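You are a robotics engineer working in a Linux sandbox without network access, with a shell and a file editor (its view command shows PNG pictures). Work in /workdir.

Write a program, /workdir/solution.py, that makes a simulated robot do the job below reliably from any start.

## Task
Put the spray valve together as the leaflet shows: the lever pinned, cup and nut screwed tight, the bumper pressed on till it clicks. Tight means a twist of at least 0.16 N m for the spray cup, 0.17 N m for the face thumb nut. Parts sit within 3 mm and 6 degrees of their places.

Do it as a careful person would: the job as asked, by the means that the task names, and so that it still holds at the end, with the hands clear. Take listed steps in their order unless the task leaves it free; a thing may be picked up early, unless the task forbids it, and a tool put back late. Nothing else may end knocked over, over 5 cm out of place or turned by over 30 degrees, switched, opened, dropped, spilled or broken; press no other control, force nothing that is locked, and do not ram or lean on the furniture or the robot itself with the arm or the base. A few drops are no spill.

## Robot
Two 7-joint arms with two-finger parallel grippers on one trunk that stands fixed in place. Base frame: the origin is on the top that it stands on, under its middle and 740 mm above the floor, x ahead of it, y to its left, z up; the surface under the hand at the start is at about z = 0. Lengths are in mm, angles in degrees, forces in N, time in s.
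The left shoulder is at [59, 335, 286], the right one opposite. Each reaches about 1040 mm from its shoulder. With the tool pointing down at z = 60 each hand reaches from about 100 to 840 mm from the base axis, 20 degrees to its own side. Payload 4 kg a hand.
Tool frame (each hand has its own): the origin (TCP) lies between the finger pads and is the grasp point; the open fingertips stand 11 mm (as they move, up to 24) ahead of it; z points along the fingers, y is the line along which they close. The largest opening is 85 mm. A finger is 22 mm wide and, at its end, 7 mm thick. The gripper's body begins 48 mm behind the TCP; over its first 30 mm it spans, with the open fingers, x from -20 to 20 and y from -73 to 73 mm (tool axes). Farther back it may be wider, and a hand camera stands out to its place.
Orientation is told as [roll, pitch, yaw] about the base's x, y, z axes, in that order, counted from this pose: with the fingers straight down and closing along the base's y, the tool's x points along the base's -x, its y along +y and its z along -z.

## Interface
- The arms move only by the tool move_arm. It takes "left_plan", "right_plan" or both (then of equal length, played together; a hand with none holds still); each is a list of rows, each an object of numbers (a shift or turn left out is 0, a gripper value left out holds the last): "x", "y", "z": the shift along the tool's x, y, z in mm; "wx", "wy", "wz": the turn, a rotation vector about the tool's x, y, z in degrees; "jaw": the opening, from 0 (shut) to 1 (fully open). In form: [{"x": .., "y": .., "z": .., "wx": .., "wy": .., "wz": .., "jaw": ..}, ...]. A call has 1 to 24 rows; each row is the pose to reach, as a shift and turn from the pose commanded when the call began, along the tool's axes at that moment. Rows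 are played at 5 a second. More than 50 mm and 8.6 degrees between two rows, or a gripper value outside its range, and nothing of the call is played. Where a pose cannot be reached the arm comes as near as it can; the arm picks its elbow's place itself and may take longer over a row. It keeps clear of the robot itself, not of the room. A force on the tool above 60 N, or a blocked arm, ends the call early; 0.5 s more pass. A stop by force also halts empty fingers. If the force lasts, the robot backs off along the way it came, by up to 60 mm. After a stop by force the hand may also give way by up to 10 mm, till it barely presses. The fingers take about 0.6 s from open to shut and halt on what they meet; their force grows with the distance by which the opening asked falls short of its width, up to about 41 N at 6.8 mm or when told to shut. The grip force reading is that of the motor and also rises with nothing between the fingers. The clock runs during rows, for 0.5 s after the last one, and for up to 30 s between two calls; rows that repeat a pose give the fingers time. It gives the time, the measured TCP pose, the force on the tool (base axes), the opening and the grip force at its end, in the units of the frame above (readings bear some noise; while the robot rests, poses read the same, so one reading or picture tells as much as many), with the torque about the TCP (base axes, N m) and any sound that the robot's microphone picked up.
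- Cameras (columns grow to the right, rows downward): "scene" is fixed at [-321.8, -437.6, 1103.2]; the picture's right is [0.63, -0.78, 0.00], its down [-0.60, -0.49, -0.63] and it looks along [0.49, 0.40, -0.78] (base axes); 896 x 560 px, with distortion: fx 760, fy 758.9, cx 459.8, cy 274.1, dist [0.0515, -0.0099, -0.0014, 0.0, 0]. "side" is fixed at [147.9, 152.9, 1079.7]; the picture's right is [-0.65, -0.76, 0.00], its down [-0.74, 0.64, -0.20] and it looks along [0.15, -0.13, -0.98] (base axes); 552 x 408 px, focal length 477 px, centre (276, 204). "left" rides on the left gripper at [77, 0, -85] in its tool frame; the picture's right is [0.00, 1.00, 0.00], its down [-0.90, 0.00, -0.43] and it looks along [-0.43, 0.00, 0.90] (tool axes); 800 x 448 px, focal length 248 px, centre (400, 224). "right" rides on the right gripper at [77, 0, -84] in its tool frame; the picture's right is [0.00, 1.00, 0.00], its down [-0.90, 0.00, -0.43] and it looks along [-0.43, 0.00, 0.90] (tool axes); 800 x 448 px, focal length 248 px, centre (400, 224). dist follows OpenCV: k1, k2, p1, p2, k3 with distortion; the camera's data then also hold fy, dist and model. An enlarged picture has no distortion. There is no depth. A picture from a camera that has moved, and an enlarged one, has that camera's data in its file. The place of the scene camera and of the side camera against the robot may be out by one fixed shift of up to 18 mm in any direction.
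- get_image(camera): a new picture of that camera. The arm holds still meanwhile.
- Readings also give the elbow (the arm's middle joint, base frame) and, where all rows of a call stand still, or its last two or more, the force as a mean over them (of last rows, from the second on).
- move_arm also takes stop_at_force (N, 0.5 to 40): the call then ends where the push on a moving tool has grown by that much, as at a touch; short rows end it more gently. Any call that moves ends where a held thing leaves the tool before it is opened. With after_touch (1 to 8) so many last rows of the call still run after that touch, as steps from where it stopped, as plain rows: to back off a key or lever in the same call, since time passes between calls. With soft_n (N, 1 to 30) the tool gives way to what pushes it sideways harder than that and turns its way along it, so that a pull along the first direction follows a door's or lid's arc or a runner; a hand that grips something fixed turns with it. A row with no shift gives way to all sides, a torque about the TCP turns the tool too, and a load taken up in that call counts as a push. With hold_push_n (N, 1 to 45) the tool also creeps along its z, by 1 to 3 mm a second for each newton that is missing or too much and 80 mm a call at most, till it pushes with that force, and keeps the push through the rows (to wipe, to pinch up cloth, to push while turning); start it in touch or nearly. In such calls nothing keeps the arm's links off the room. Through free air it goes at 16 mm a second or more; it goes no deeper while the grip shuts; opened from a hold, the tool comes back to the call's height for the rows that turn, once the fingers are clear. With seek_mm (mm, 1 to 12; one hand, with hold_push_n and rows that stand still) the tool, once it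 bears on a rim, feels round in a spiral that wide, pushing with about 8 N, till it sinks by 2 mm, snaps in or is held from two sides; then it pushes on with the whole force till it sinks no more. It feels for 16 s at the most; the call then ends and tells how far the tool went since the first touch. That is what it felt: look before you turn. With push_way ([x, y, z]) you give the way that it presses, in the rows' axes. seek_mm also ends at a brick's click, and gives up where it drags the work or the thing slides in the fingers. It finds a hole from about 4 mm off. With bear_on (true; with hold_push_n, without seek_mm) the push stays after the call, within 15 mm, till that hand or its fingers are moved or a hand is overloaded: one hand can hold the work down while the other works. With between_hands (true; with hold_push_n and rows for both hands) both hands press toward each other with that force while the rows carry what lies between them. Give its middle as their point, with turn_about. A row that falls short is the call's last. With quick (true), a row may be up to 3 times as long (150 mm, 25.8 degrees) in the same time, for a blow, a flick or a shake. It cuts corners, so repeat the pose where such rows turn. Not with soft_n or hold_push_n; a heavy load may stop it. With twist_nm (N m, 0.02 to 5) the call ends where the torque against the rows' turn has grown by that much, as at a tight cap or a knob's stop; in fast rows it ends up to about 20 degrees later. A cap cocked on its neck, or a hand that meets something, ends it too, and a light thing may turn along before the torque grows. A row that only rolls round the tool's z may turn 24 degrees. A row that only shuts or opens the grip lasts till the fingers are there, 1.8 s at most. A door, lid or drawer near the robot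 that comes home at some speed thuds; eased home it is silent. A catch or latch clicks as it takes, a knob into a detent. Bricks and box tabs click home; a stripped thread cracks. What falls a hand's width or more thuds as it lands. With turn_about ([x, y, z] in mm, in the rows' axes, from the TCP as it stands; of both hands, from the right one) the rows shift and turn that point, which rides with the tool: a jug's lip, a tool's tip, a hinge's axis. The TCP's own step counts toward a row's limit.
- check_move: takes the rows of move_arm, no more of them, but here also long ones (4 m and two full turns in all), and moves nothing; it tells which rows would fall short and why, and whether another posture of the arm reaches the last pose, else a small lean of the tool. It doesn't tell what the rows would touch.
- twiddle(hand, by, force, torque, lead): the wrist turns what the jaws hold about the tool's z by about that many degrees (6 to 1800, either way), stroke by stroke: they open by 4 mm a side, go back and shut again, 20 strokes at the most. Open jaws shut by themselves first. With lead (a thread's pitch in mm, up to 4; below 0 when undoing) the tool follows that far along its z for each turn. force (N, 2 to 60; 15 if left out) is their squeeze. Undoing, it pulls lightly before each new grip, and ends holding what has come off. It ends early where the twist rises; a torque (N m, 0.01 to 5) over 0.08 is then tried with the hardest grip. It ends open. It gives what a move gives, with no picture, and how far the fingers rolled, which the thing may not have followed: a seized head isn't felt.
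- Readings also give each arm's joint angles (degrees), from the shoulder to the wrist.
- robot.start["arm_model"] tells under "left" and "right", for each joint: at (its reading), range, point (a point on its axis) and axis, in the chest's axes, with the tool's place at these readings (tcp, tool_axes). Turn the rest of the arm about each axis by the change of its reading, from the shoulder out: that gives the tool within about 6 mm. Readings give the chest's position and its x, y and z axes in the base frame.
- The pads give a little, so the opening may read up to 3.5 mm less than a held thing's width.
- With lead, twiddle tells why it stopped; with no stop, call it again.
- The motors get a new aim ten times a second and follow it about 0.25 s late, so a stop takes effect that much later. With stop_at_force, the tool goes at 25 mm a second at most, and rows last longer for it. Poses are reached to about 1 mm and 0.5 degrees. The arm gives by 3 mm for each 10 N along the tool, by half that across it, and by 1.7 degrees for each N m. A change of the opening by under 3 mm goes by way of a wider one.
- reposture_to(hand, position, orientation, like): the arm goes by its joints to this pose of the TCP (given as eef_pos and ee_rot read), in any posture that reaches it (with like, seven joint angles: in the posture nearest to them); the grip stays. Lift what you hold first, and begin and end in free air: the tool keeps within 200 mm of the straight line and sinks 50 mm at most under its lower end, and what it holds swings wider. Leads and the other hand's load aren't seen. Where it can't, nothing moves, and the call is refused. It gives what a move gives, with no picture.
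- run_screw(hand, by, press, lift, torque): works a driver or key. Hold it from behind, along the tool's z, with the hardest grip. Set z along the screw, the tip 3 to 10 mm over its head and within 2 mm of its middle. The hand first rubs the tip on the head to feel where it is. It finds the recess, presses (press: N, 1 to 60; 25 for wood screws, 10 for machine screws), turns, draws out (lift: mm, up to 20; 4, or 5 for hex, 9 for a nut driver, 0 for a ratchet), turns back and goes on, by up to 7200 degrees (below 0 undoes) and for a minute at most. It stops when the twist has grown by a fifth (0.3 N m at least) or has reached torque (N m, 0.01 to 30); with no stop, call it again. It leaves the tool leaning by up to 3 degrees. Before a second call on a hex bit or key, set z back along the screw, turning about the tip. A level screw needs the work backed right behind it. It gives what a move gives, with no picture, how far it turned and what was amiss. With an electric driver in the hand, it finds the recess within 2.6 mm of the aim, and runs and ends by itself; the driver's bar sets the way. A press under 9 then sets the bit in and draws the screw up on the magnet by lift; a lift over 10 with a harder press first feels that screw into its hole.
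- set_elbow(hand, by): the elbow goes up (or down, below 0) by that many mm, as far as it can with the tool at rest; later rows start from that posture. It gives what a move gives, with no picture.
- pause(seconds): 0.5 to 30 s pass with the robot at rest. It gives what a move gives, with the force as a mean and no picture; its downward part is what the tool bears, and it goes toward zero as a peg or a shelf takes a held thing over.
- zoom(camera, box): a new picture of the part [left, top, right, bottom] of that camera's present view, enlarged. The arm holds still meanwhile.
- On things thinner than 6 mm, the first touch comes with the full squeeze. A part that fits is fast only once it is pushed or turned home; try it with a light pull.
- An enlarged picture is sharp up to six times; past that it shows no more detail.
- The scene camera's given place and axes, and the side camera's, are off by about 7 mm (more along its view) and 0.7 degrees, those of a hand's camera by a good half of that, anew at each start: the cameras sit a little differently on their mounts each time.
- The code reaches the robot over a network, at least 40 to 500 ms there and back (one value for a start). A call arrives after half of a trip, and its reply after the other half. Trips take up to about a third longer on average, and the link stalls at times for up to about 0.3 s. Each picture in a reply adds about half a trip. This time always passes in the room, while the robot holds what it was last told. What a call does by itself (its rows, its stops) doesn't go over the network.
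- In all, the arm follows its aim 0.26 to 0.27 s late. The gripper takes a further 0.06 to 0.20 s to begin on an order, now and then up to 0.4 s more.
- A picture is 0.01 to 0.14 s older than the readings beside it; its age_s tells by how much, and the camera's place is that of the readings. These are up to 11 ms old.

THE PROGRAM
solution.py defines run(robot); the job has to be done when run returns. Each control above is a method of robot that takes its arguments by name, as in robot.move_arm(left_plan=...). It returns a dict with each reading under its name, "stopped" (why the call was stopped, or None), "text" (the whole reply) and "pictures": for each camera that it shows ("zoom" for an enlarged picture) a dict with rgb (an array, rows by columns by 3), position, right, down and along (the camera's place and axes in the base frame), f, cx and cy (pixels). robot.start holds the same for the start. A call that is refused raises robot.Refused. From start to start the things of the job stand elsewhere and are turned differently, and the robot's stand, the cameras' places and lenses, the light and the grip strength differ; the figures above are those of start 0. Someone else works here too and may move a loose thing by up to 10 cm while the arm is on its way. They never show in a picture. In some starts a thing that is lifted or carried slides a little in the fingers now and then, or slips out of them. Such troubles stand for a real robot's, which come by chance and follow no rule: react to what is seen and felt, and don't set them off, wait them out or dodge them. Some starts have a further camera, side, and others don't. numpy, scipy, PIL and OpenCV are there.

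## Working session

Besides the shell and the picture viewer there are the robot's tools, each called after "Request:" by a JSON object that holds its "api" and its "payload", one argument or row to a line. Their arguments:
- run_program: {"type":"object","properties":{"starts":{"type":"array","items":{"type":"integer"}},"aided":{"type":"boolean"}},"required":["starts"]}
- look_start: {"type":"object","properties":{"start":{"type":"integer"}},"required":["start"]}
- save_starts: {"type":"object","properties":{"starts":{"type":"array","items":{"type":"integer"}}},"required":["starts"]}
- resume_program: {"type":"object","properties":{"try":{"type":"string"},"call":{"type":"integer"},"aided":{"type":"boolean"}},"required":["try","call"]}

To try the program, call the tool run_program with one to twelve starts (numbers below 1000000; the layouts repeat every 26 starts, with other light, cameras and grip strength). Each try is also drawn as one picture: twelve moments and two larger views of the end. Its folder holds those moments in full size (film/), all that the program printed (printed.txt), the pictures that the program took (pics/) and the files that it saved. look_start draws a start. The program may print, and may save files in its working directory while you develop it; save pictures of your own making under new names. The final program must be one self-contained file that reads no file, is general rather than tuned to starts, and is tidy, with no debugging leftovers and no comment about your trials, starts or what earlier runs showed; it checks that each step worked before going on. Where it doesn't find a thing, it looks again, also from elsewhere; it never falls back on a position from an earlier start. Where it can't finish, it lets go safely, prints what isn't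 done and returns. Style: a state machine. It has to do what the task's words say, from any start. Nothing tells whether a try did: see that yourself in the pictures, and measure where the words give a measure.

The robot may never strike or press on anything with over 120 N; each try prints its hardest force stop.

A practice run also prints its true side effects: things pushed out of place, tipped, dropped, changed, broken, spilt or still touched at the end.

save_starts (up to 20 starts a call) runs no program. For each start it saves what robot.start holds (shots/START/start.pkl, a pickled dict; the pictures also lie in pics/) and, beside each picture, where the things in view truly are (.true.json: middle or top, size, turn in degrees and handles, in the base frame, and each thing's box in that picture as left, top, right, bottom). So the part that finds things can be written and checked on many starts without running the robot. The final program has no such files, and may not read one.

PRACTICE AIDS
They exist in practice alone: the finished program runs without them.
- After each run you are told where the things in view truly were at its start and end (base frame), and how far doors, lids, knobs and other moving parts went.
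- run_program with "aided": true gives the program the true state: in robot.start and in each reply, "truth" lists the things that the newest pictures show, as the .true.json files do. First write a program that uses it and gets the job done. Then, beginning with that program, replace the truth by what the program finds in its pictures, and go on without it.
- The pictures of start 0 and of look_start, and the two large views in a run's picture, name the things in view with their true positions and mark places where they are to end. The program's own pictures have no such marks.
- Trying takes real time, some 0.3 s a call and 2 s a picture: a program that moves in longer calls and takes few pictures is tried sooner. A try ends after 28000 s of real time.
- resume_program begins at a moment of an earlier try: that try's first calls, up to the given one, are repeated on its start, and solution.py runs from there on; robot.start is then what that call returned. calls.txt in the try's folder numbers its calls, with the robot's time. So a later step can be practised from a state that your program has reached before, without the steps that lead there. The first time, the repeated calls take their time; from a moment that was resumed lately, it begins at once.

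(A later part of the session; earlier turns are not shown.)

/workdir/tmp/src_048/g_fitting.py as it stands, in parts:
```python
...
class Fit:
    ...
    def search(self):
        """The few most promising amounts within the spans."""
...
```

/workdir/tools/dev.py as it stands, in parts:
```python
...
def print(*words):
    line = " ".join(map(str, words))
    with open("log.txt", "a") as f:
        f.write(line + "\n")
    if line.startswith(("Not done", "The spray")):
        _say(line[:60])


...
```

View /workdir/tmp/m.png

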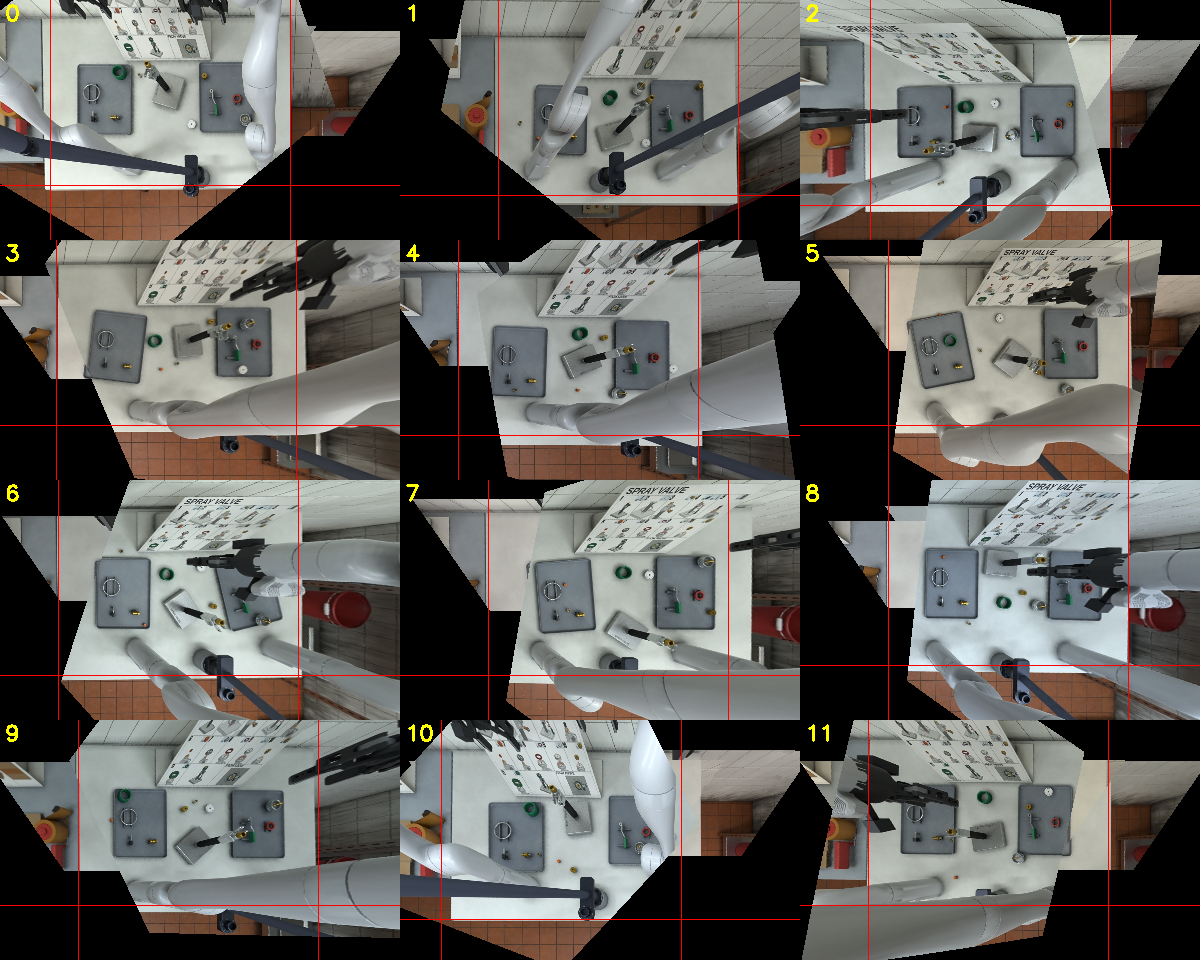

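```bash
cd /workdir; for r in 045_start0 045_start3 045_start6 049_start2 049_start12 049_start1; do echo $r; awk '/^STATE drop_in face gasket/{f=1} /^STATE check_seat face gasket/{f=0} f' runs/$r/log.txt | grep -E "SEE gasket.*sp=\[5,1|SEE cup|stop_at_f=3.0|seek" | sed 's/ q=.*STOP/ STOP/; s/ q=.*//' | cut -c1-130 | head -5; done; python - <<'EOF'
import re,glob,collections
m=collections.defaultdict(list)
for d in glob.glob('/workdir/runs/04[6-9]_*'):
    for l in open(d+'/log.txt'):
        x=re.search(r'SEE (\w+) \[(.*?)\] sp=(\[.*?\]) sup=([\d.]+) merit=([\d.]+)',l)
        if x and x[3] in ('[1,1,4,0,0,0]','[7,1,1,0,0,1]','[2,2,2,0,0,8]','[20,20,0,0,0,0]'): m[x[1]].append(float(x[5]))
for k in m: print(k,sorted(m[k])[:14])
EOF
```

```text
045_start0
  SEE cup [347, 348] sp=[4,4,2,0,0,0] sup=0.42 merit=0.40 moved=[-0.0,-0.5,-0.1]/[-0.0,-0.0,0.0] err=[0.4,-0.1,-0.2] tilt=0 (5.2s)
  SEE gasket [349, 350] sp=[5,1,5,2,6,2] sup=0.53 merit=0.50 moved=[-0.1,0.2,0.4]/[-0.6,-0.1,-0.0] err=[-0.2,0.0,-0.3] tilt=0 (3.4
#353 mv l6 stop_at_f=3.0 p=[358.1,159.6,224.8] r=[-0,-0,-29] F=[0.5,0.4,-0.4] w=39.7
#357 mv l10 stop_at_f=3.0 p=[358.2,158.6,220.5] r=[-0,-0,-29] F=[0.2,0.5,0.0] w=39.7 STOP: stopped in row 5 (left hand): the force
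#358 mv l5 hold_push=6.0 push_way=[0.0,0.0,1.0] seek_mm=3.0 p=[357.0,158.8,218.3] r=[0,-1,-25] F=[-2.0,-0.4,7.5] w=39.7
045_start3
  SEE cup [384, 385] sp=[4,4,2,0,0,0] sup=0.50 merit=0.50 moved=[-0.2,-0.1,-0.2]/[0.0,-0.0,0.0] err=[0.8,0.4,-0.3] tilt=0 (5.0s)
  SEE gasket [386, 387] sp=[5,1,5,2,6,2] sup=0.58 merit=0.56 moved=[-0.0,0.1,0.2]/[-0.2,-0.0,-0.0] err=[0.1,0.2,0.0] tilt=0 (2.9s)
#390 mv l6 stop_at_f=3.0 p=[399.7,96.4,225.1] r=[-0,0,-40] F=[-0.2,0.1,0.1] w=39.1
#394 mv l10 stop_at_f=3.0 p=[400.1,97.5,218.3] r=[-0,0,-40] F=[0.3,0.1,0.2] w=39.1 STOP: stopped in row 7 (left hand): the force o
045_start6
  SEE cup [383, 384] sp=[4,4,2,0,0,0] sup=0.43 merit=0.43 moved=[0.3,-0.2,0.6]/[-0.0,-0.0,0.0] err=[-0.6,-0.3,0.5] tilt=0 (5.0s)
  SEE gasket [385, 386] sp=[5,1,5,2,6,2] sup=0.53 merit=0.50 moved=[-0.2,0.1,0.6]/[-0.3,-0.2,-0.0] err=[-0.1,-0.1,-0.0] tilt=1 (3.
#389 mv l6 stop_at_f=3.0 p=[281.0,78.6,223.6] r=[-0,-0,-30] F=[-0.1,0.2,-0.2] w=39.4
#393 mv l10 stop_at_f=3.0 p=[282.4,78.7,220.4] r=[-0,-0,-30] F=[0.0,0.2,0.2] w=39.4 STOP: stopped in row 4 (left hand): the force 
#394 mv l5 hold_push=6.0 push_way=[0.0,0.0,1.0] seek_mm=3.0 p=[280.7,79.2,218.5] r=[0,-1,-30] F=[1.0,0.2,0.5] w=39.4 STOP: stopped
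049_start2
  SEE cup [573, 574] sp=[4,4,2,0,0,0] sup=0.42 merit=0.41 moved=[-0.0,-0.1,0.1]/[-0.0,0.0,0.0] err=[-0.0,0.2,-0.0] tilt=0 (5.3s)
  SEE gasket [575, 576] sp=[5,1,5,2,6,2] sup=0.53 merit=0.50 moved=[-0.1,0.0,0.6]/[0.2,-0.1,-0.0] err=[0.3,-0.1,-0.2] tilt=0 (3.4s
#579 mv l6 stop_at_f=3.0 p=[216.5,138.6,223.6] r=[0,-0,-30] F=[0.4,0.0,-0.3] w=39.1
#583 mv l10 stop_at_f=3.0 p=[216.2,138.2,218.5] r=[0,0,-30] F=[-0.3,0.1,1.0] w=39.1 STOP: stopped in row 5 (left hand): the force 
049_start12
  SEE cup [348, 349] sp=[4,4,2,0,0,0] sup=0.46 merit=0.44 moved=[-0.0,-0.0,0.1]/[0.0,-0.0,0.0] err=[-0.2,0.0,-0.0] tilt=0 (5.4s)
  SEE gasket [350, 351] sp=[5,1,5,2,6,2] sup=0.56 merit=0.53 moved=[-0.1,0.2,0.3]/[-0.5,-0.1,-0.0] err=[0.4,-0.1,-0.5] tilt=0 (3.4
#354 mv l6 stop_at_f=3.0 p=[400.7,160.0,223.7] r=[-0,0,-35] F=[-0.1,-0.8,0.4] w=39.9
#358 mv l10 stop_at_f=3.0 p=[400.0,159.2,218.4] r=[-0,0,-35] F=[-0.8,-0.4,0.6] w=39.9 STOP: stopped in row 6 (left hand): the forc
049_start1
  SEE cup [462, 463] sp=[4,4,2,0,0,0] sup=0.47 merit=0.46 moved=[0.1,0.0,0.3]/[-0.0,-0.0,0.0] err=[-0.4,1.1,0.2] tilt=0 (4.6s)
  SEE gasket [464, 465] sp=[5,1,5,2,6,2] sup=0.50 merit=0.47 moved=[0.6,-0.4,1.1]/[0.7,-0.1,-0.0] err=[0.1,0.3,-0.1] tilt=1 (3.6s)
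#468 mv r6 stop_at_f=3.0 p=[280.7,-80.5,222.3] r=[0,0,150] F=[1.0,0.5,0.8] w=39.2
#472 mv r10 stop_at_f=3.0 p=[279.4,-80.5,218.7] r=[0,0,150] F=[-0.2,0.4,1.1] w=39.2 STOP: stopped in row 5 (right hand): the force
#473 mv r5 hold_push=6.0 push_way=[-0.0,-0.0,1.0] seek_mm=3.0 p=[279.8,-80.2,219.0] r=[1,0,153] F=[1.0,-3.0,0.8] w=39.2 STOP: stop
ring [0.46, 0.5, 0.51, 0.52, 0.52, 0.55, 0.56, 0.56, 0.56, 0.57, 0.57, 0.58, 0.58, 0.58]
cartridge [0.24, 0.24, 0.26, 0.31, 0.31, 0.32, 0.35, 0.37, 0.39, 0.39, 0.41, 0.42]
pin [0.23, 0.26, 0.29, 0.43, 0.44, 0.46, 0.47, 0.52, 0.59, 0.6]
lever [0.58, 0.58, 0.61, 0.63, 0.64]
strainer [0.13, 0.21, 0.26, 0.4]
restrictor [0.24, 0.44, 0.57, 0.61]
cup [0.64, 0.65, 0.67]
gasket [0.52, 0.52]
face [0.61, 0.61]
nut [0.55, 0.61]
bumper [0.48, 0.49]
```

```bash
cd /workdir; wc -l src/*.py; cat src/n_job.py
```

```text
   127 src/a_geometry.py
    78 src/b_kinematics.py
    92 src/c_camera.py
   116 src/d_room.py
   380 src/e_hand.py
   155 src/f_shapes.py
   183 src/g_fitting.py
   100 src/h_parts.py
   192 src/i_finding.py
   123 src/j_grips.py
   229 src/k_bench.py
   166 src/l_fetching.py
    72 src/m_places.py
   517 src/n_job.py
  2530 total


# ----------------------------------------------------------------- the job

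# The parts in the leaflet's order: the state that puts each on, and the one that finishes and checks it.
STEPS = {RING: ("thread_ring", "centre_ring"), CARTRIDGE: ("insert_cartridge", "push_home"), PIN: ("pin_lever", "push_home"),
         LEVER: ("pin_lever", "hang_lever"), STRAINER: ("drop_in", "check_seat"), RESTRICTOR: ("drop_in", "check_seat"),
         CUP: ("start_thread", "tighten"), GASKET: ("drop_in", "check_seat"), FACE: ("drop_in", "check_seat"),
         NUT: ("start_thread", "tighten"), BUMPER: ("press_on", "check_seat")}
TRIES = 8


class Job:
    """A state machine: each state is a method that gives the name of the next."""

    def __init__(self, robot):
        self.link, self.room = Link(robot), Room()
        self.hands = [Hand(self.link, self.room, side) for side in ("left", "right")]
        self.hands[0].other, self.hands[1].other = self.hands[::-1]
        self.bench = Bench(self.room, self.hands)
        self.fetcher = Fetcher(self.bench)
        # The ring lies loose and the later steps may jolt it, so it is checked once more at the end.
        self.todo, self.troubles = [BODY, *STEPS, RING], collections.Counter()
        self.worker, self.holder, self.supposed = self.hands[0], None, set()

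    @property
    def part(self):
        return self.todo[0] if self.todo else None

    def run(self, state="calibrate"):
        while state != "end":
            try:
                state = self.enter(state)
            except (Trouble, self.link.robot.Refused) as trouble:
                print("In %s: %s" % (state, trouble))
                self.troubles[self.part] += 1
                if self.troubles[self.part] >= TRIES + 3:
                    state = "end"
                elif self.troubles[self.part] >= TRIES or state == "finish":
                    state = "finish"
                else:
                    state = "choose" if isinstance(trouble, Misfit) else "recover"
        undone = ", ".join(part.name for part in STEPS if part in self.todo)
        print("Not done: " + undone if undone else "The spray valve is put together.")

    def enter(self, state):
        return getattr(self, state)()

    def choose(self):
        if self.part is None:
            return "finish"
        return "stand_body" if self.part is BODY else STEPS[self.part][self.part in self.bench.fitted]

    def next_part(self):
        self.todo.pop(0)
        return "choose"

    # -- getting ready

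    def calibrate(self):
        """Find how the hands' cameras sit, by the look of their own fingers."""
        self.room.things["unknown"] = [block(np.eye(4), [200, -900, 0], [900, 900, 270])]
        for hand in self.hands:
            best = 0.0
            for rise in (60.0, 60.0, 0.0):
                correction, support = mount_error(hand.zoom([215, 240, 585, 447]))
                if support > best:
                    best, hand.correction = support, correction
                if best > 0.8:
                    break
                hand.line(raised(hand.goal, rise) @ turn(Z, 20.0))
        return "survey"

    def survey(self):
        """Find all things anew; a part that is nowhere clearly seen may be in its place, which its check will tell."""
        bench, part = self.bench, self.part
        merits = bench.survey((BODY, *LOOSE) if part is BODY else (BODY, part, LEVER if part is PIN else BODY))
        if BODY not in bench.places:
            raise Trouble("the valve body has not been found")
        if self.room.things.pop("unknown", None):
            for thing, T in bench.places.items():
                bench.note_cradle(thing, T)
        if RING in bench.places and norm((bench.places[RING] - bench.body)[:2, 3]) < 30.0:
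            bench.note_fitted(RING, HOMES[RING])
        elif part in STEPS and merits.get(part, 1.0) < (0.24 if part not in self.supposed else DOUBTFUL):
            self.supposed.add(part)
            bench.note_fitted(part, HOMES[part])
        if part is not BODY and PIN not in bench.fitted:
            self.todo.insert(0, BODY)
        return "choose"

    def way_to_stand(self):
        """The body's way to a pose on the bare table at which the hands can do all their work."""
        body, loose = self.bench.body, [part.name for part in LOOSE]
        fixed = self.room.solids(("table", BODY.name, *loose))
        spots = [body[:2, 3], *itertools.product(range(220, 441, 20), range(-200, 261, 20))]
        stands = [body] + [shift(*spot) @ turn(Z, yaw) for spot in spots for yaw in (0, -20, 20)]

        def rooms(poses):
            plates = np.array([carry(T, PLATE) for T in poses])
            return clearance(plates, fixed), np.array([clearance(plates, self.room.things.get(name, []), 45.0) for name in loose])

        room, gaps = rooms(stands)
        penalties = np.array([0.2 * norm(T[:2, 3] - [330.0, 60.0]) + abs(bearing(T[:3, 0])) for T in stands])
        penalties += 2.0 * (45.0 - np.maximum(gaps, 8.0)).sum(0)
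        order = np.argsort(penalties + 200.0 * (gaps < 8.0).sum(0) + [0.15 * apart(T, body)[0] for T in stands])
        left, right = self.hands
        needs = ((LEVER, LEVER_GRIPS[0], right), (PIN, PIN_GRIPS[0][1], left),
                 (CARTRIDGE, CARTRIDGE_GRIPS[0][1], left), (RING, ring_grip(45.0), left))
        choices = []
        for k in [k for k in (0, 1, 2, 3, *order) if room[k] >= 8.0]:
            cost = penalties[k]
            for part, grip, hand in needs:
                if cost < np.inf:
                    cost += self.fetcher.best_way(hand, part, fitting_ways(part, stands[k], grip))[0]
            for penalty, way in dragging_ways(body, stands[k]) if cost < np.inf else ():
                room_along, gaps_along = rooms([body, *way])
                if room_along.min() >= min(4.0, room[0] - 1.0):
                    choices.append((cost + penalty + 200.0 * np.sum(gaps_along.min(1) < 8.0) * bool(way), way))
            if len(choices) >= 50:
                break
        if not choices:
            raise Trouble("there is no place to work on the valve body")
        return min(choices, key=lambda row: row[0])[1]

    def clear_way(self, way):
        plates = np.array([carry(T, PLATE) for T in way])
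        with self.room.with_also("stand", [block(T, [-100, -85, 0], [100, 85, 18]) for T in way[::-3]]):
            for part in [part for part in LOOSE if part in self.bench.places]:
                if clearance(plates, self.room.things[part.name]).min() < 8.0:
                    self.fetcher.set_aside(part, self.hands)

    def drag_body(self, way):
        """The body is too heavy to carry, so the hand bears only most of its weight."""
        def dragging(hand, grip):
            return self.fetcher.best_way(hand, BODY, [[T @ grip for T in way[::-3][::-1]]])

        hand = self.worker = self.fetcher.take(BODY, dragging, self.hands)
        pull = dict(hold_push_n=min(20.0, 0.8 * hand.read("grasp_force")), push_way=[0.0, 0.0, -1.0])
        hand.play([hand.goal] * 3 + [placed(T @ inverse(hand.held), [*(T @ inverse(hand.held))[:2, 3], hand.goal[2, 3]]) for T in way], **pull)
        place = hand.pose @ hand.held
        hand.way_out = [placed(hand.goal, [*hand.goal[:2, 3], hand.way_out[0][2, 3]])]
        hand.release(WIDTHS[BODY] + 25.0)
        self.bench.note(BODY, shift(*place[:2, 3]) @ turn(Z, bearing(place[:3, 0])))
        hand.withdraw()
        self.bench.sight_loose(BODY, hand.look_twice(carry(self.bench.body, BODY.skin), hand.goal, hand.aside(hand.goal)))

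    def stand_body(self):
        """Stand the body where both hands get at it, its hinge away from the robot."""
        for _ in range(9):
            way = self.way_to_stand()
            if not way:
                return self.next_part()
            self.empty_hands()
            self.clear_way(way)
            self.drag_body(way[:16])
        raise Trouble("the valve body does not come to its stand")

    # -- what the steps share

    def bring(self, part, hands=None):
        """Fetch a part; the hand that holds it, and its way onto the body."""
        hand = self.worker = self.fetcher.fetch(part, hands or self.hands)
        return hand, self.way(hand)

    def way(self, hand):
        """The way onto the body for what a hand holds; if there is a choice, its camera stays out of the other hand's sight."""
        ways = fitting_ways(hand.part, self.bench.body, inverse(hand.held))
        for choice in ([way for way in ways if way[0][1, 0] * hand.linkage.out > 0.4], ways):
            way = self.fetcher.best_way(hand, hand.part, choice)[1]
            if way is not None:
                return way
        raise Trouble("the %s has come to lie badly in the fingers" % hand.part.name)

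    def valve_top(self):
        if CUP in self.bench.fitted:
            return carry(self.bench.body @ HOMES[CUP], CUP.skin)
        return carry(self.bench.body, HEAD.skin[HEAD.skin[:, 2] > 112.0])

    def over_valve(self, hand, height, turns):
        """The tool upright over the valve, its fingertips at a height, turned from how it is now by one of some angles."""
        hand.other.make_way()
        tips = self.bench.body[:3, 3] + height * Z
        tools = [reaching(pointing(bearing(hand.pose[:3, 0]) + by), tip(self.part), tips) for by in turns]
        way = self.fetcher.best_way(hand, self.part, [[tool] for tool in tools])[1]
        if way is None:
            raise Trouble("the %s hand cannot get over the valve" % hand.side)
        return way[0]

    def measure(self, hand):
        """Look at the valve and at the part in the fingers, with both cameras if that can be."""
        load = carry(hand.pose, hand.load)
        lookers = [hand] + [hand.other] * hand.other.watch(load, self.bench.scenery(hand.part))
        self.bench.sight_valve([looker.look(self.valve_top()) for looker in lookers])
        self.bench.sight_held(hand, [looker.look(load) for looker in lookers])
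        hand.other.make_way()

    def offset(self, part, T):
        """Where a part at T is, seen from its home on the body."""
        return (inverse(self.bench.body @ HOMES[part]) @ T)[:3, 3]

    def let_go(self, hand, gap):
        part = hand.part
        hand.release(WIDTHS[part] + gap)
        self.bench.note_fitted(part, HOMES[part])

    def sight_fitted(self, part, views, spans, start=np.eye(4), pivot=None):
        """The pose of a part on the body; if it is not seen there, it has to be looked for anew."""
        T = self.bench.body @ HOMES[part]
        frame = placed(T, part.centre(T) if pivot is None else pivot)
        try:
            return self.bench.sight(part, T @ start, views, spans, frame, self.bench.scenery(part), 0.13)
        except Trouble:
            self.bench.note_loose(part)
            raise

    # -- the ring

    def thread_ring(self):
        hand, way = self.bring(RING)
        hand.other.make_way()
        hand.travel(way[0])
        self.measure(hand)
        way = self.way(hand)
        hand.way_out = way[:1]
        hand.line(way[0], 10.0)
        hand.trim(way[0], Z, 0.6)
        error = shift(*(hand.goal - way[0])[:3, 3] * [1, 1, 0])
        path = [error @ P for A, B in zip(way, way[1:]) for P in blend(A, B, 8.0, 5.0)]
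        if hand.play(path, stop_at_force=5.0)["stopped"] and (hand.pose @ hand.held)[2, 3] > 42.0:
            hand.way_out = [T for T in way[::-1] if (T @ hand.held)[2, 3] > (hand.pose @ hand.held)[2, 3]]
            raise Trouble("the ring has caught on the body")
        hand.way_out = way[::-1]
        hand.trim(way[-1], Z)
        hand.slide(-14.0 * Z, 2.0, stop_at_force=2.5)
        hand.slide(Z)
        hand.way_out = [hand.goal @ shift(z=-25.0), hand.goal @ shift(y=40.0 * np.sign(inverse(hand.held)[1, 3]), z=-105.0)]
        self.let_go(hand, 5.5)
        hand.withdraw()
        return "centre_ring"

    def ring_error(self, view):
        """The shift that would centre the ring, judged against the body's foot in one picture."""
        bench = self.bench
        foot = bench.sight(FOOT, bench.body, [view], [4, 4, 0, 0, 0, 2], scenery=bench.scenery(), least=0.1)
        return (foot - self.sight_fitted(RING, [view], [20, 20, 0, 0, 0, 0]))[:3, 3] * [1, 1, 0]

    def centre_ring(self):
        """See that the ring lies evenly round the body's post, and slide it there if it does not."""
        bench, hand, errors = self.bench, self.worker, []
        bench.note(BODY, raised(bench.body, -bench.body[2, 3]))
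        for turns in (range(0, 360, 30), (-150, 180, 150)):
            hand.travel(self.over_valve(hand, 250.0, turns))
            errors.append(self.ring_error(hand.look(carry(bench.body, FOOT.skin))))
        print("NOTE ring", *errors)
        error = np.mean(errors, axis=0)
        if norm(error) < 1.8:
            return self.next_part()
        bench.note_loose(RING, shift(*-error) @ bench.body @ HOMES[RING])
        with self.room.with_also("post", [solid for part, T in bench.assembly() for solid in part.solids(shift(*-error) @ T)]):
            hand = self.worker = self.fetcher.take(RING, None, self.hands, moving_grips)
        centred = shift(*(bench.body - hand.pose @ hand.held)[:2, 3]) @ hand.pose
        hand.line(raised(centred, 1.0), 3.0, stop_at_force=4.0)
        hand.trim(centred, Z)
        hand.way_out = [hand.goal @ shift(z=-25.0), hand.goal @ shift(z=-70.0)]
        self.let_go(hand, 5.5)
        hand.withdraw()
        raise Misfit("the ring lay %.1f mm off" % norm(error))

    # -- the cartridge, the lever and its pin

    def slide_in(self, hand, outside, inside):
        """Put the held part into its hole, from one distance to its home to another."""
        part, home = hand.part, self.bench.body @ HOMES[hand.part]

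        def at(gap):
            return home @ shift(x=-gap) @ inverse(hand.held)

        hand.way_out = [at(outside + 4.0), *hand.way_out]
        hand.approach(at(outside), 6.0, 3.0)
        hand.trim(at(outside), home[:3, 0], 0.3)
        asides = [home[:3, 1:3] @ (radius * heading(angle)[:2]) for radius in (1.0, 2.0) for angle in range(0, 360, 60)]
        if not hand.feed(home[:3, 0], outside - inside, min(4.0, 14.0 - inside), asides):
            raise Trouble("the %s does not go into its hole" % part.name)

    def back_off(self, hand):
        """Let go of a part that is in its hole, and go behind it."""
        part = hand.part
        hand.way_out = [pushing(part, self.bench.body, PUSHERS[part][1])]
        self.let_go(hand, 9.0)
        hand.slide(-30.0 * (self.bench.body @ HOMES[part])[:3, 0], 10.0)
        hand.withdraw()

    def insert_cartridge(self):
        hand, way = self.bring(CARTRIDGE)
        hand.other.make_way()
        hand.travel(way[0])
        self.measure(hand)
        hand.way_out = way[:1]
        self.slide_in(hand, 25.0, least_gap(inverse(hand.held)))
        self.back_off(hand)
        return "push_home"

    def offer_lever(self, hand):
        """Bring the lever's eye between the hinge's ears."""
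        bench = self.bench

        def at(gap):
            return bench.body @ lever_pose(gap, LEVER_SWING) @ inverse(hand.held)

        hand.way_out = [hand.goal]
        hand.approach(at(21.0))
        hinge = carry(bench.body, [HINGE, HINGE + 21.0 * X])
        bench.sight_valve([looker.look(self.valve_top()) for looker in self.hands])
        bench.sight_held(hand, [looker.look(hinge, 22.0) for looker in self.hands])
        hand.line(at(19.0), 5.0)
        hand.trim(at(19.0), bench.body[:3, 0])
        if not hand.feed(-bench.body[:3, 0], 19.0, 2.0, [aside * bench.body[:3, 1] for aside in (1.2, -1.2, 2.4, -2.4)]):
            raise Trouble("the lever does not go between the hinge's ears")
        hand.trim(at(0.0), bench.body[:3, 1], 0.25)

    def pin_lever(self):
        bench = self.bench
        if LEVER not in (*bench.places, *dict(bench.in_hand())):
            raise Trouble("the lever has not been found")
        holder = next((hand for hand in self.hands if hand.part is LEVER), None) or self.hands[int(bench.places[LEVER][2, 2] > 0)]
        self.bring(LEVER, [holder])
        setter, _ = self.bring(PIN, [holder.other])
        setter.make_way()
        for hand in (holder, setter):
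            hand.travel(self.way(hand)[0])
        setter.way_out = [setter.goal, raised(setter.goal, 70.0)]
        self.offer_lever(holder)
        setter.approach(bench.body @ HOMES[PIN] @ shift(x=-38.0) @ inverse(setter.held), 10.0, 4.0)
        bench.sight_held(setter, [hand.look(carry(setter.pose, setter.load)) for hand in self.hands])
        self.slide_in(setter, 33.0, 10.0)
        holder.part, self.holder = None, holder
        holder.way_out = [holder.goal @ shift(z=-60.0)]
        bench.note_fitted(LEVER, lever_pose(0.0, LEVER_SWING))
        self.back_off(setter)
        return "push_home"

    def push_home(self):
        """Push the cartridge or the pin in with the shut fingers."""
        hand, part, bench = self.worker, self.part, self.bench
        waiting = pushing(part, bench.body, PUSHERS[part][1])
        if self.holder is None:
            hand.other.make_way()
        hand.travel(waiting, 0.0)
        for pushes in range(4):
            hand.way_out = [waiting, raised(waiting, 80.0)]
            bench.sight_valve([hand.look(self.valve_top())])
            home = bench.body @ HOMES[part]
            view = hand.look(carry(home, part.skin), 14.0)
            gap = -self.offset(part, self.sight_fitted(part, [view], [7, 0.7, 0.7, 0, 0, 1], shift(x=-5.0)))[0]
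            if pushes and gap < 2.0:
                hand.withdraw()
                return self.next_part()
            hand.approach(pushing(part, bench.body, gap + 3.0), 6.0)
            hand.line(pushing(part, bench.body, -3.0), 1.0, stop_at_force=3.0 + pushes)
            hand.press(home[:3, 0], 5.0 + pushes)
            hand.line(waiting, 10.0)
        raise Trouble("the %s does not go home" % part.name)

    def hang_lever(self):
        """Let the pinned lever down gently, and see that it hangs from the hinge."""
        hand, body = self.holder or self.worker, self.bench.body
        lever = carry(body @ HOMES[LEVER], LEVER.skin)
        hand.other.make_way()
        if self.holder:
            hand.set_fingers(WIDTHS[LEVER] + 5.0)
            hand.play(hanging_way(body, hand.goal))
            hand.way_out, self.holder = [hand.goal @ shift(z=-70.0)], None
            hand.set_fingers(WIDTHS[LEVER] + 14.0)
            hand.withdraw()
        else:
            hand.watch(lever, self.bench.scenery(LEVER))
        self.bench.note_fitted(LEVER, HOMES[LEVER])
        self.sight_fitted(LEVER, [hand.look(lever)], [1.5, 1.5, 1.5, 0, 0, 8], pivot=carry(body, HINGE))
        return self.next_part()

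    # -- the parts that go on from above

    def lower_on(self):
        """Fetch the part and lower it onto the valve as far as it goes by itself."""
        part, (mouth, entered, seat) = self.part, HEIGHTS[self.part]
        hand, way = self.bring(part)
        hand.other.make_way()
        yaw = placed(way[0] @ hand.held, 0.0)
        hand.travel(shift(*-30.0 * way[0][:2, 0]) @ way[0])
        self.measure(hand)
        if apart(yaw @ inverse(hand.held), way[0])[1] > 25.0:
            raise Misfit("the %s lies in the fingers at another angle" % part.name)

        def at(height):
            return placed(yaw, self.bench.body[:3, 3] + height * Z) @ inverse(hand.held)

        hand.way_out = [at(max(mouth, 214.0 * (CUP in self.bench.fitted)) + 45.0)]
        hand.line(at(mouth + 35.0), 15.0)
        hand.approach(at(mouth + 3.5), 6.0, 3.0)
        hand.trim(at(mouth + 3.5), Z, 0.3)
        hand.slide((seat - mouth - 5.0) * Z, 1.5, stop_at_force=3.0)
        for seeks in range(4):
            if (hand.pose @ hand.held)[2, 3] < entered:
                return hand
            if seeks < 3:
                hand.press(-Z, 6.0, seek_mm=3.0)
        raise Trouble("the %s does not go into its place" % part.name)

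    def drop_in(self):
        hand = self.lower_on()
        self.let_go(hand, 9.0)
        hand.withdraw()
        return "check_seat"

    def clicked(self):
        return [sound for sound in self.link.sounds if sound in ("snap", "click", "pop")][-1:] in (["snap"], ["click"])

    def press_on(self):
        self.link.sounds.clear()
        hand = self.lower_on()
        for force in (8.0, 14.0, 20.0, 28.0):
            if not self.clicked():
                hand.slide(-14.0 * Z, 1.0, stop_at_force=force)
        self.let_go(hand, 14.0)
        hand.withdraw()
        return "check_seat"

    def start_thread(self):
        """Give the part a first turn onto its thread under a light push, before letting go of it."""
        hand = self.lower_on()
        upright = hand.pose[2, 2] < -0.95
        if upright:
            axis, start = shift(*(hand.pose @ hand.held)[:3, 3]), raised(hand.goal, -1.5)
            hand.play([about(axis, turn(Z, -by)) @ start for by in np.linspace(0.0, FIRST_TURN, 13)], twist_nm=0.15)
        hand.way_out = [raised(hand.goal, 55.0)]
        self.let_go(hand, 14.0)
        if not upright:
            hand.withdraw()
        return "tighten"

    def look_down(self, hand, opening=None):
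        """Pictures of the valve's top from two sides, which set the valve's place right; the hand ends upright over it."""
        part, (mouth, _, seat) = self.part, HEIGHTS[self.part]
        above = self.over_valve(hand, max(seat + part.high[2], mouth) + 40.0, range(0, 360, 30))
        points = np.vstack([carry(self.bench.body @ HOMES[part], part.skin), self.valve_top()[self.valve_top()[:, 2] > 160.0]])
        views = hand.look_twice(points, hand.aside(above), above, opening)
        self.bench.sight_valve(views)
        return views

    def tighten(self):
        hand, part = self.worker, self.part
        if not hand.way_out:
            self.sight_fitted(part, self.look_down(hand, WIDTHS[part] + 14.0), [1, 1, 4, 0, 0, 0], shift(z=3.0))
            hand.way_out = [hand.goal]
        tips = [*self.bench.body[:2, 3], HEIGHTS[part][2] + TIP_HEIGHTS[part][0] + 3.0]
        for twist in TWISTS:
            tool = reaching(pointing(bearing(hand.pose[:3, 0])), tip(part), tips)
            hand.approach(tool, 6.0)
            hand.trim(tool, within=0.4)
            reply = hand.work("twiddle", by=1440, lead=PITCHES[part], torque=twist)
            hand.way_out = [raised(hand.goal, 55.0)]
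            hand.set_fingers(WIDTHS[part] + 14.0)
            if "torque asked" in (reply["stopped"] or ""):
                hand.withdraw()
                return "check_seat"
            if "on nothing" in (reply["stopped"] or ""):
                break
        raise Trouble("the %s does not get tight" % part.name)

    def check_seat(self):
        """See that the part sits in its place; one that does not is taken off and put on anew."""
        part, bench = self.part, self.bench
        views = self.look_down(self.worker)
        seen = self.sight_fitted(part, views, [1, 1, 4, 0, 0, 0], shift(z=1.0))
        aside, rise = norm(self.offset(part, seen)[:2]), seen[2, 3] - HEIGHTS[part][2]
        print("NOTE %s %.1f %.1f" % (part.name.split()[-1][:4], aside, rise))
        if aside < 2.5 and rise < (2.5 if part in (*PITCHES, BUMPER) else 6.0) and (part is not BUMPER or self.clicked()):
            return self.next_part()
        if part not in PITCHES:
            bench.note_loose(part, bench.sight(part, seen, views, [5, 5, 5, 12, 12, 0], scenery=bench.scenery(part)))
        raise Misfit("the %s does not sit in its place" % part.name)

    # -- ending, and starting anew

    def empty_hands(self):
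        for hand in self.hands:
            if hand.part:
                self.fetcher.put_down(hand, self.fetcher.setting(hand.part, self.hands))

    def clear_hands(self):
        if self.holder:
            self.holder.release(WIDTHS[LEVER] + 14.0)
            self.holder = None
            self.bench.note_fitted(LEVER, HOMES[LEVER])
        for hand in (self.worker, self.worker.other):
            if hand.part in (BODY, None) and hand.read("grasp_force") > 5.0:
                hand.release(hand.opening + 14.0)
            hand.withdraw()
        for hand in (self.worker, self.worker.other):
            hand.make_way()

    def recover(self):
        self.bench.fallen.add(self.part)
        self.clear_hands()
        return "survey"

    def finish(self):
        """Set down what the hands may still hold, and take them clear of the work."""
        self.clear_hands()
        self.empty_hands()
        self.clear_hands()
        return "end"


def run(robot):
    Job(robot).run()
```

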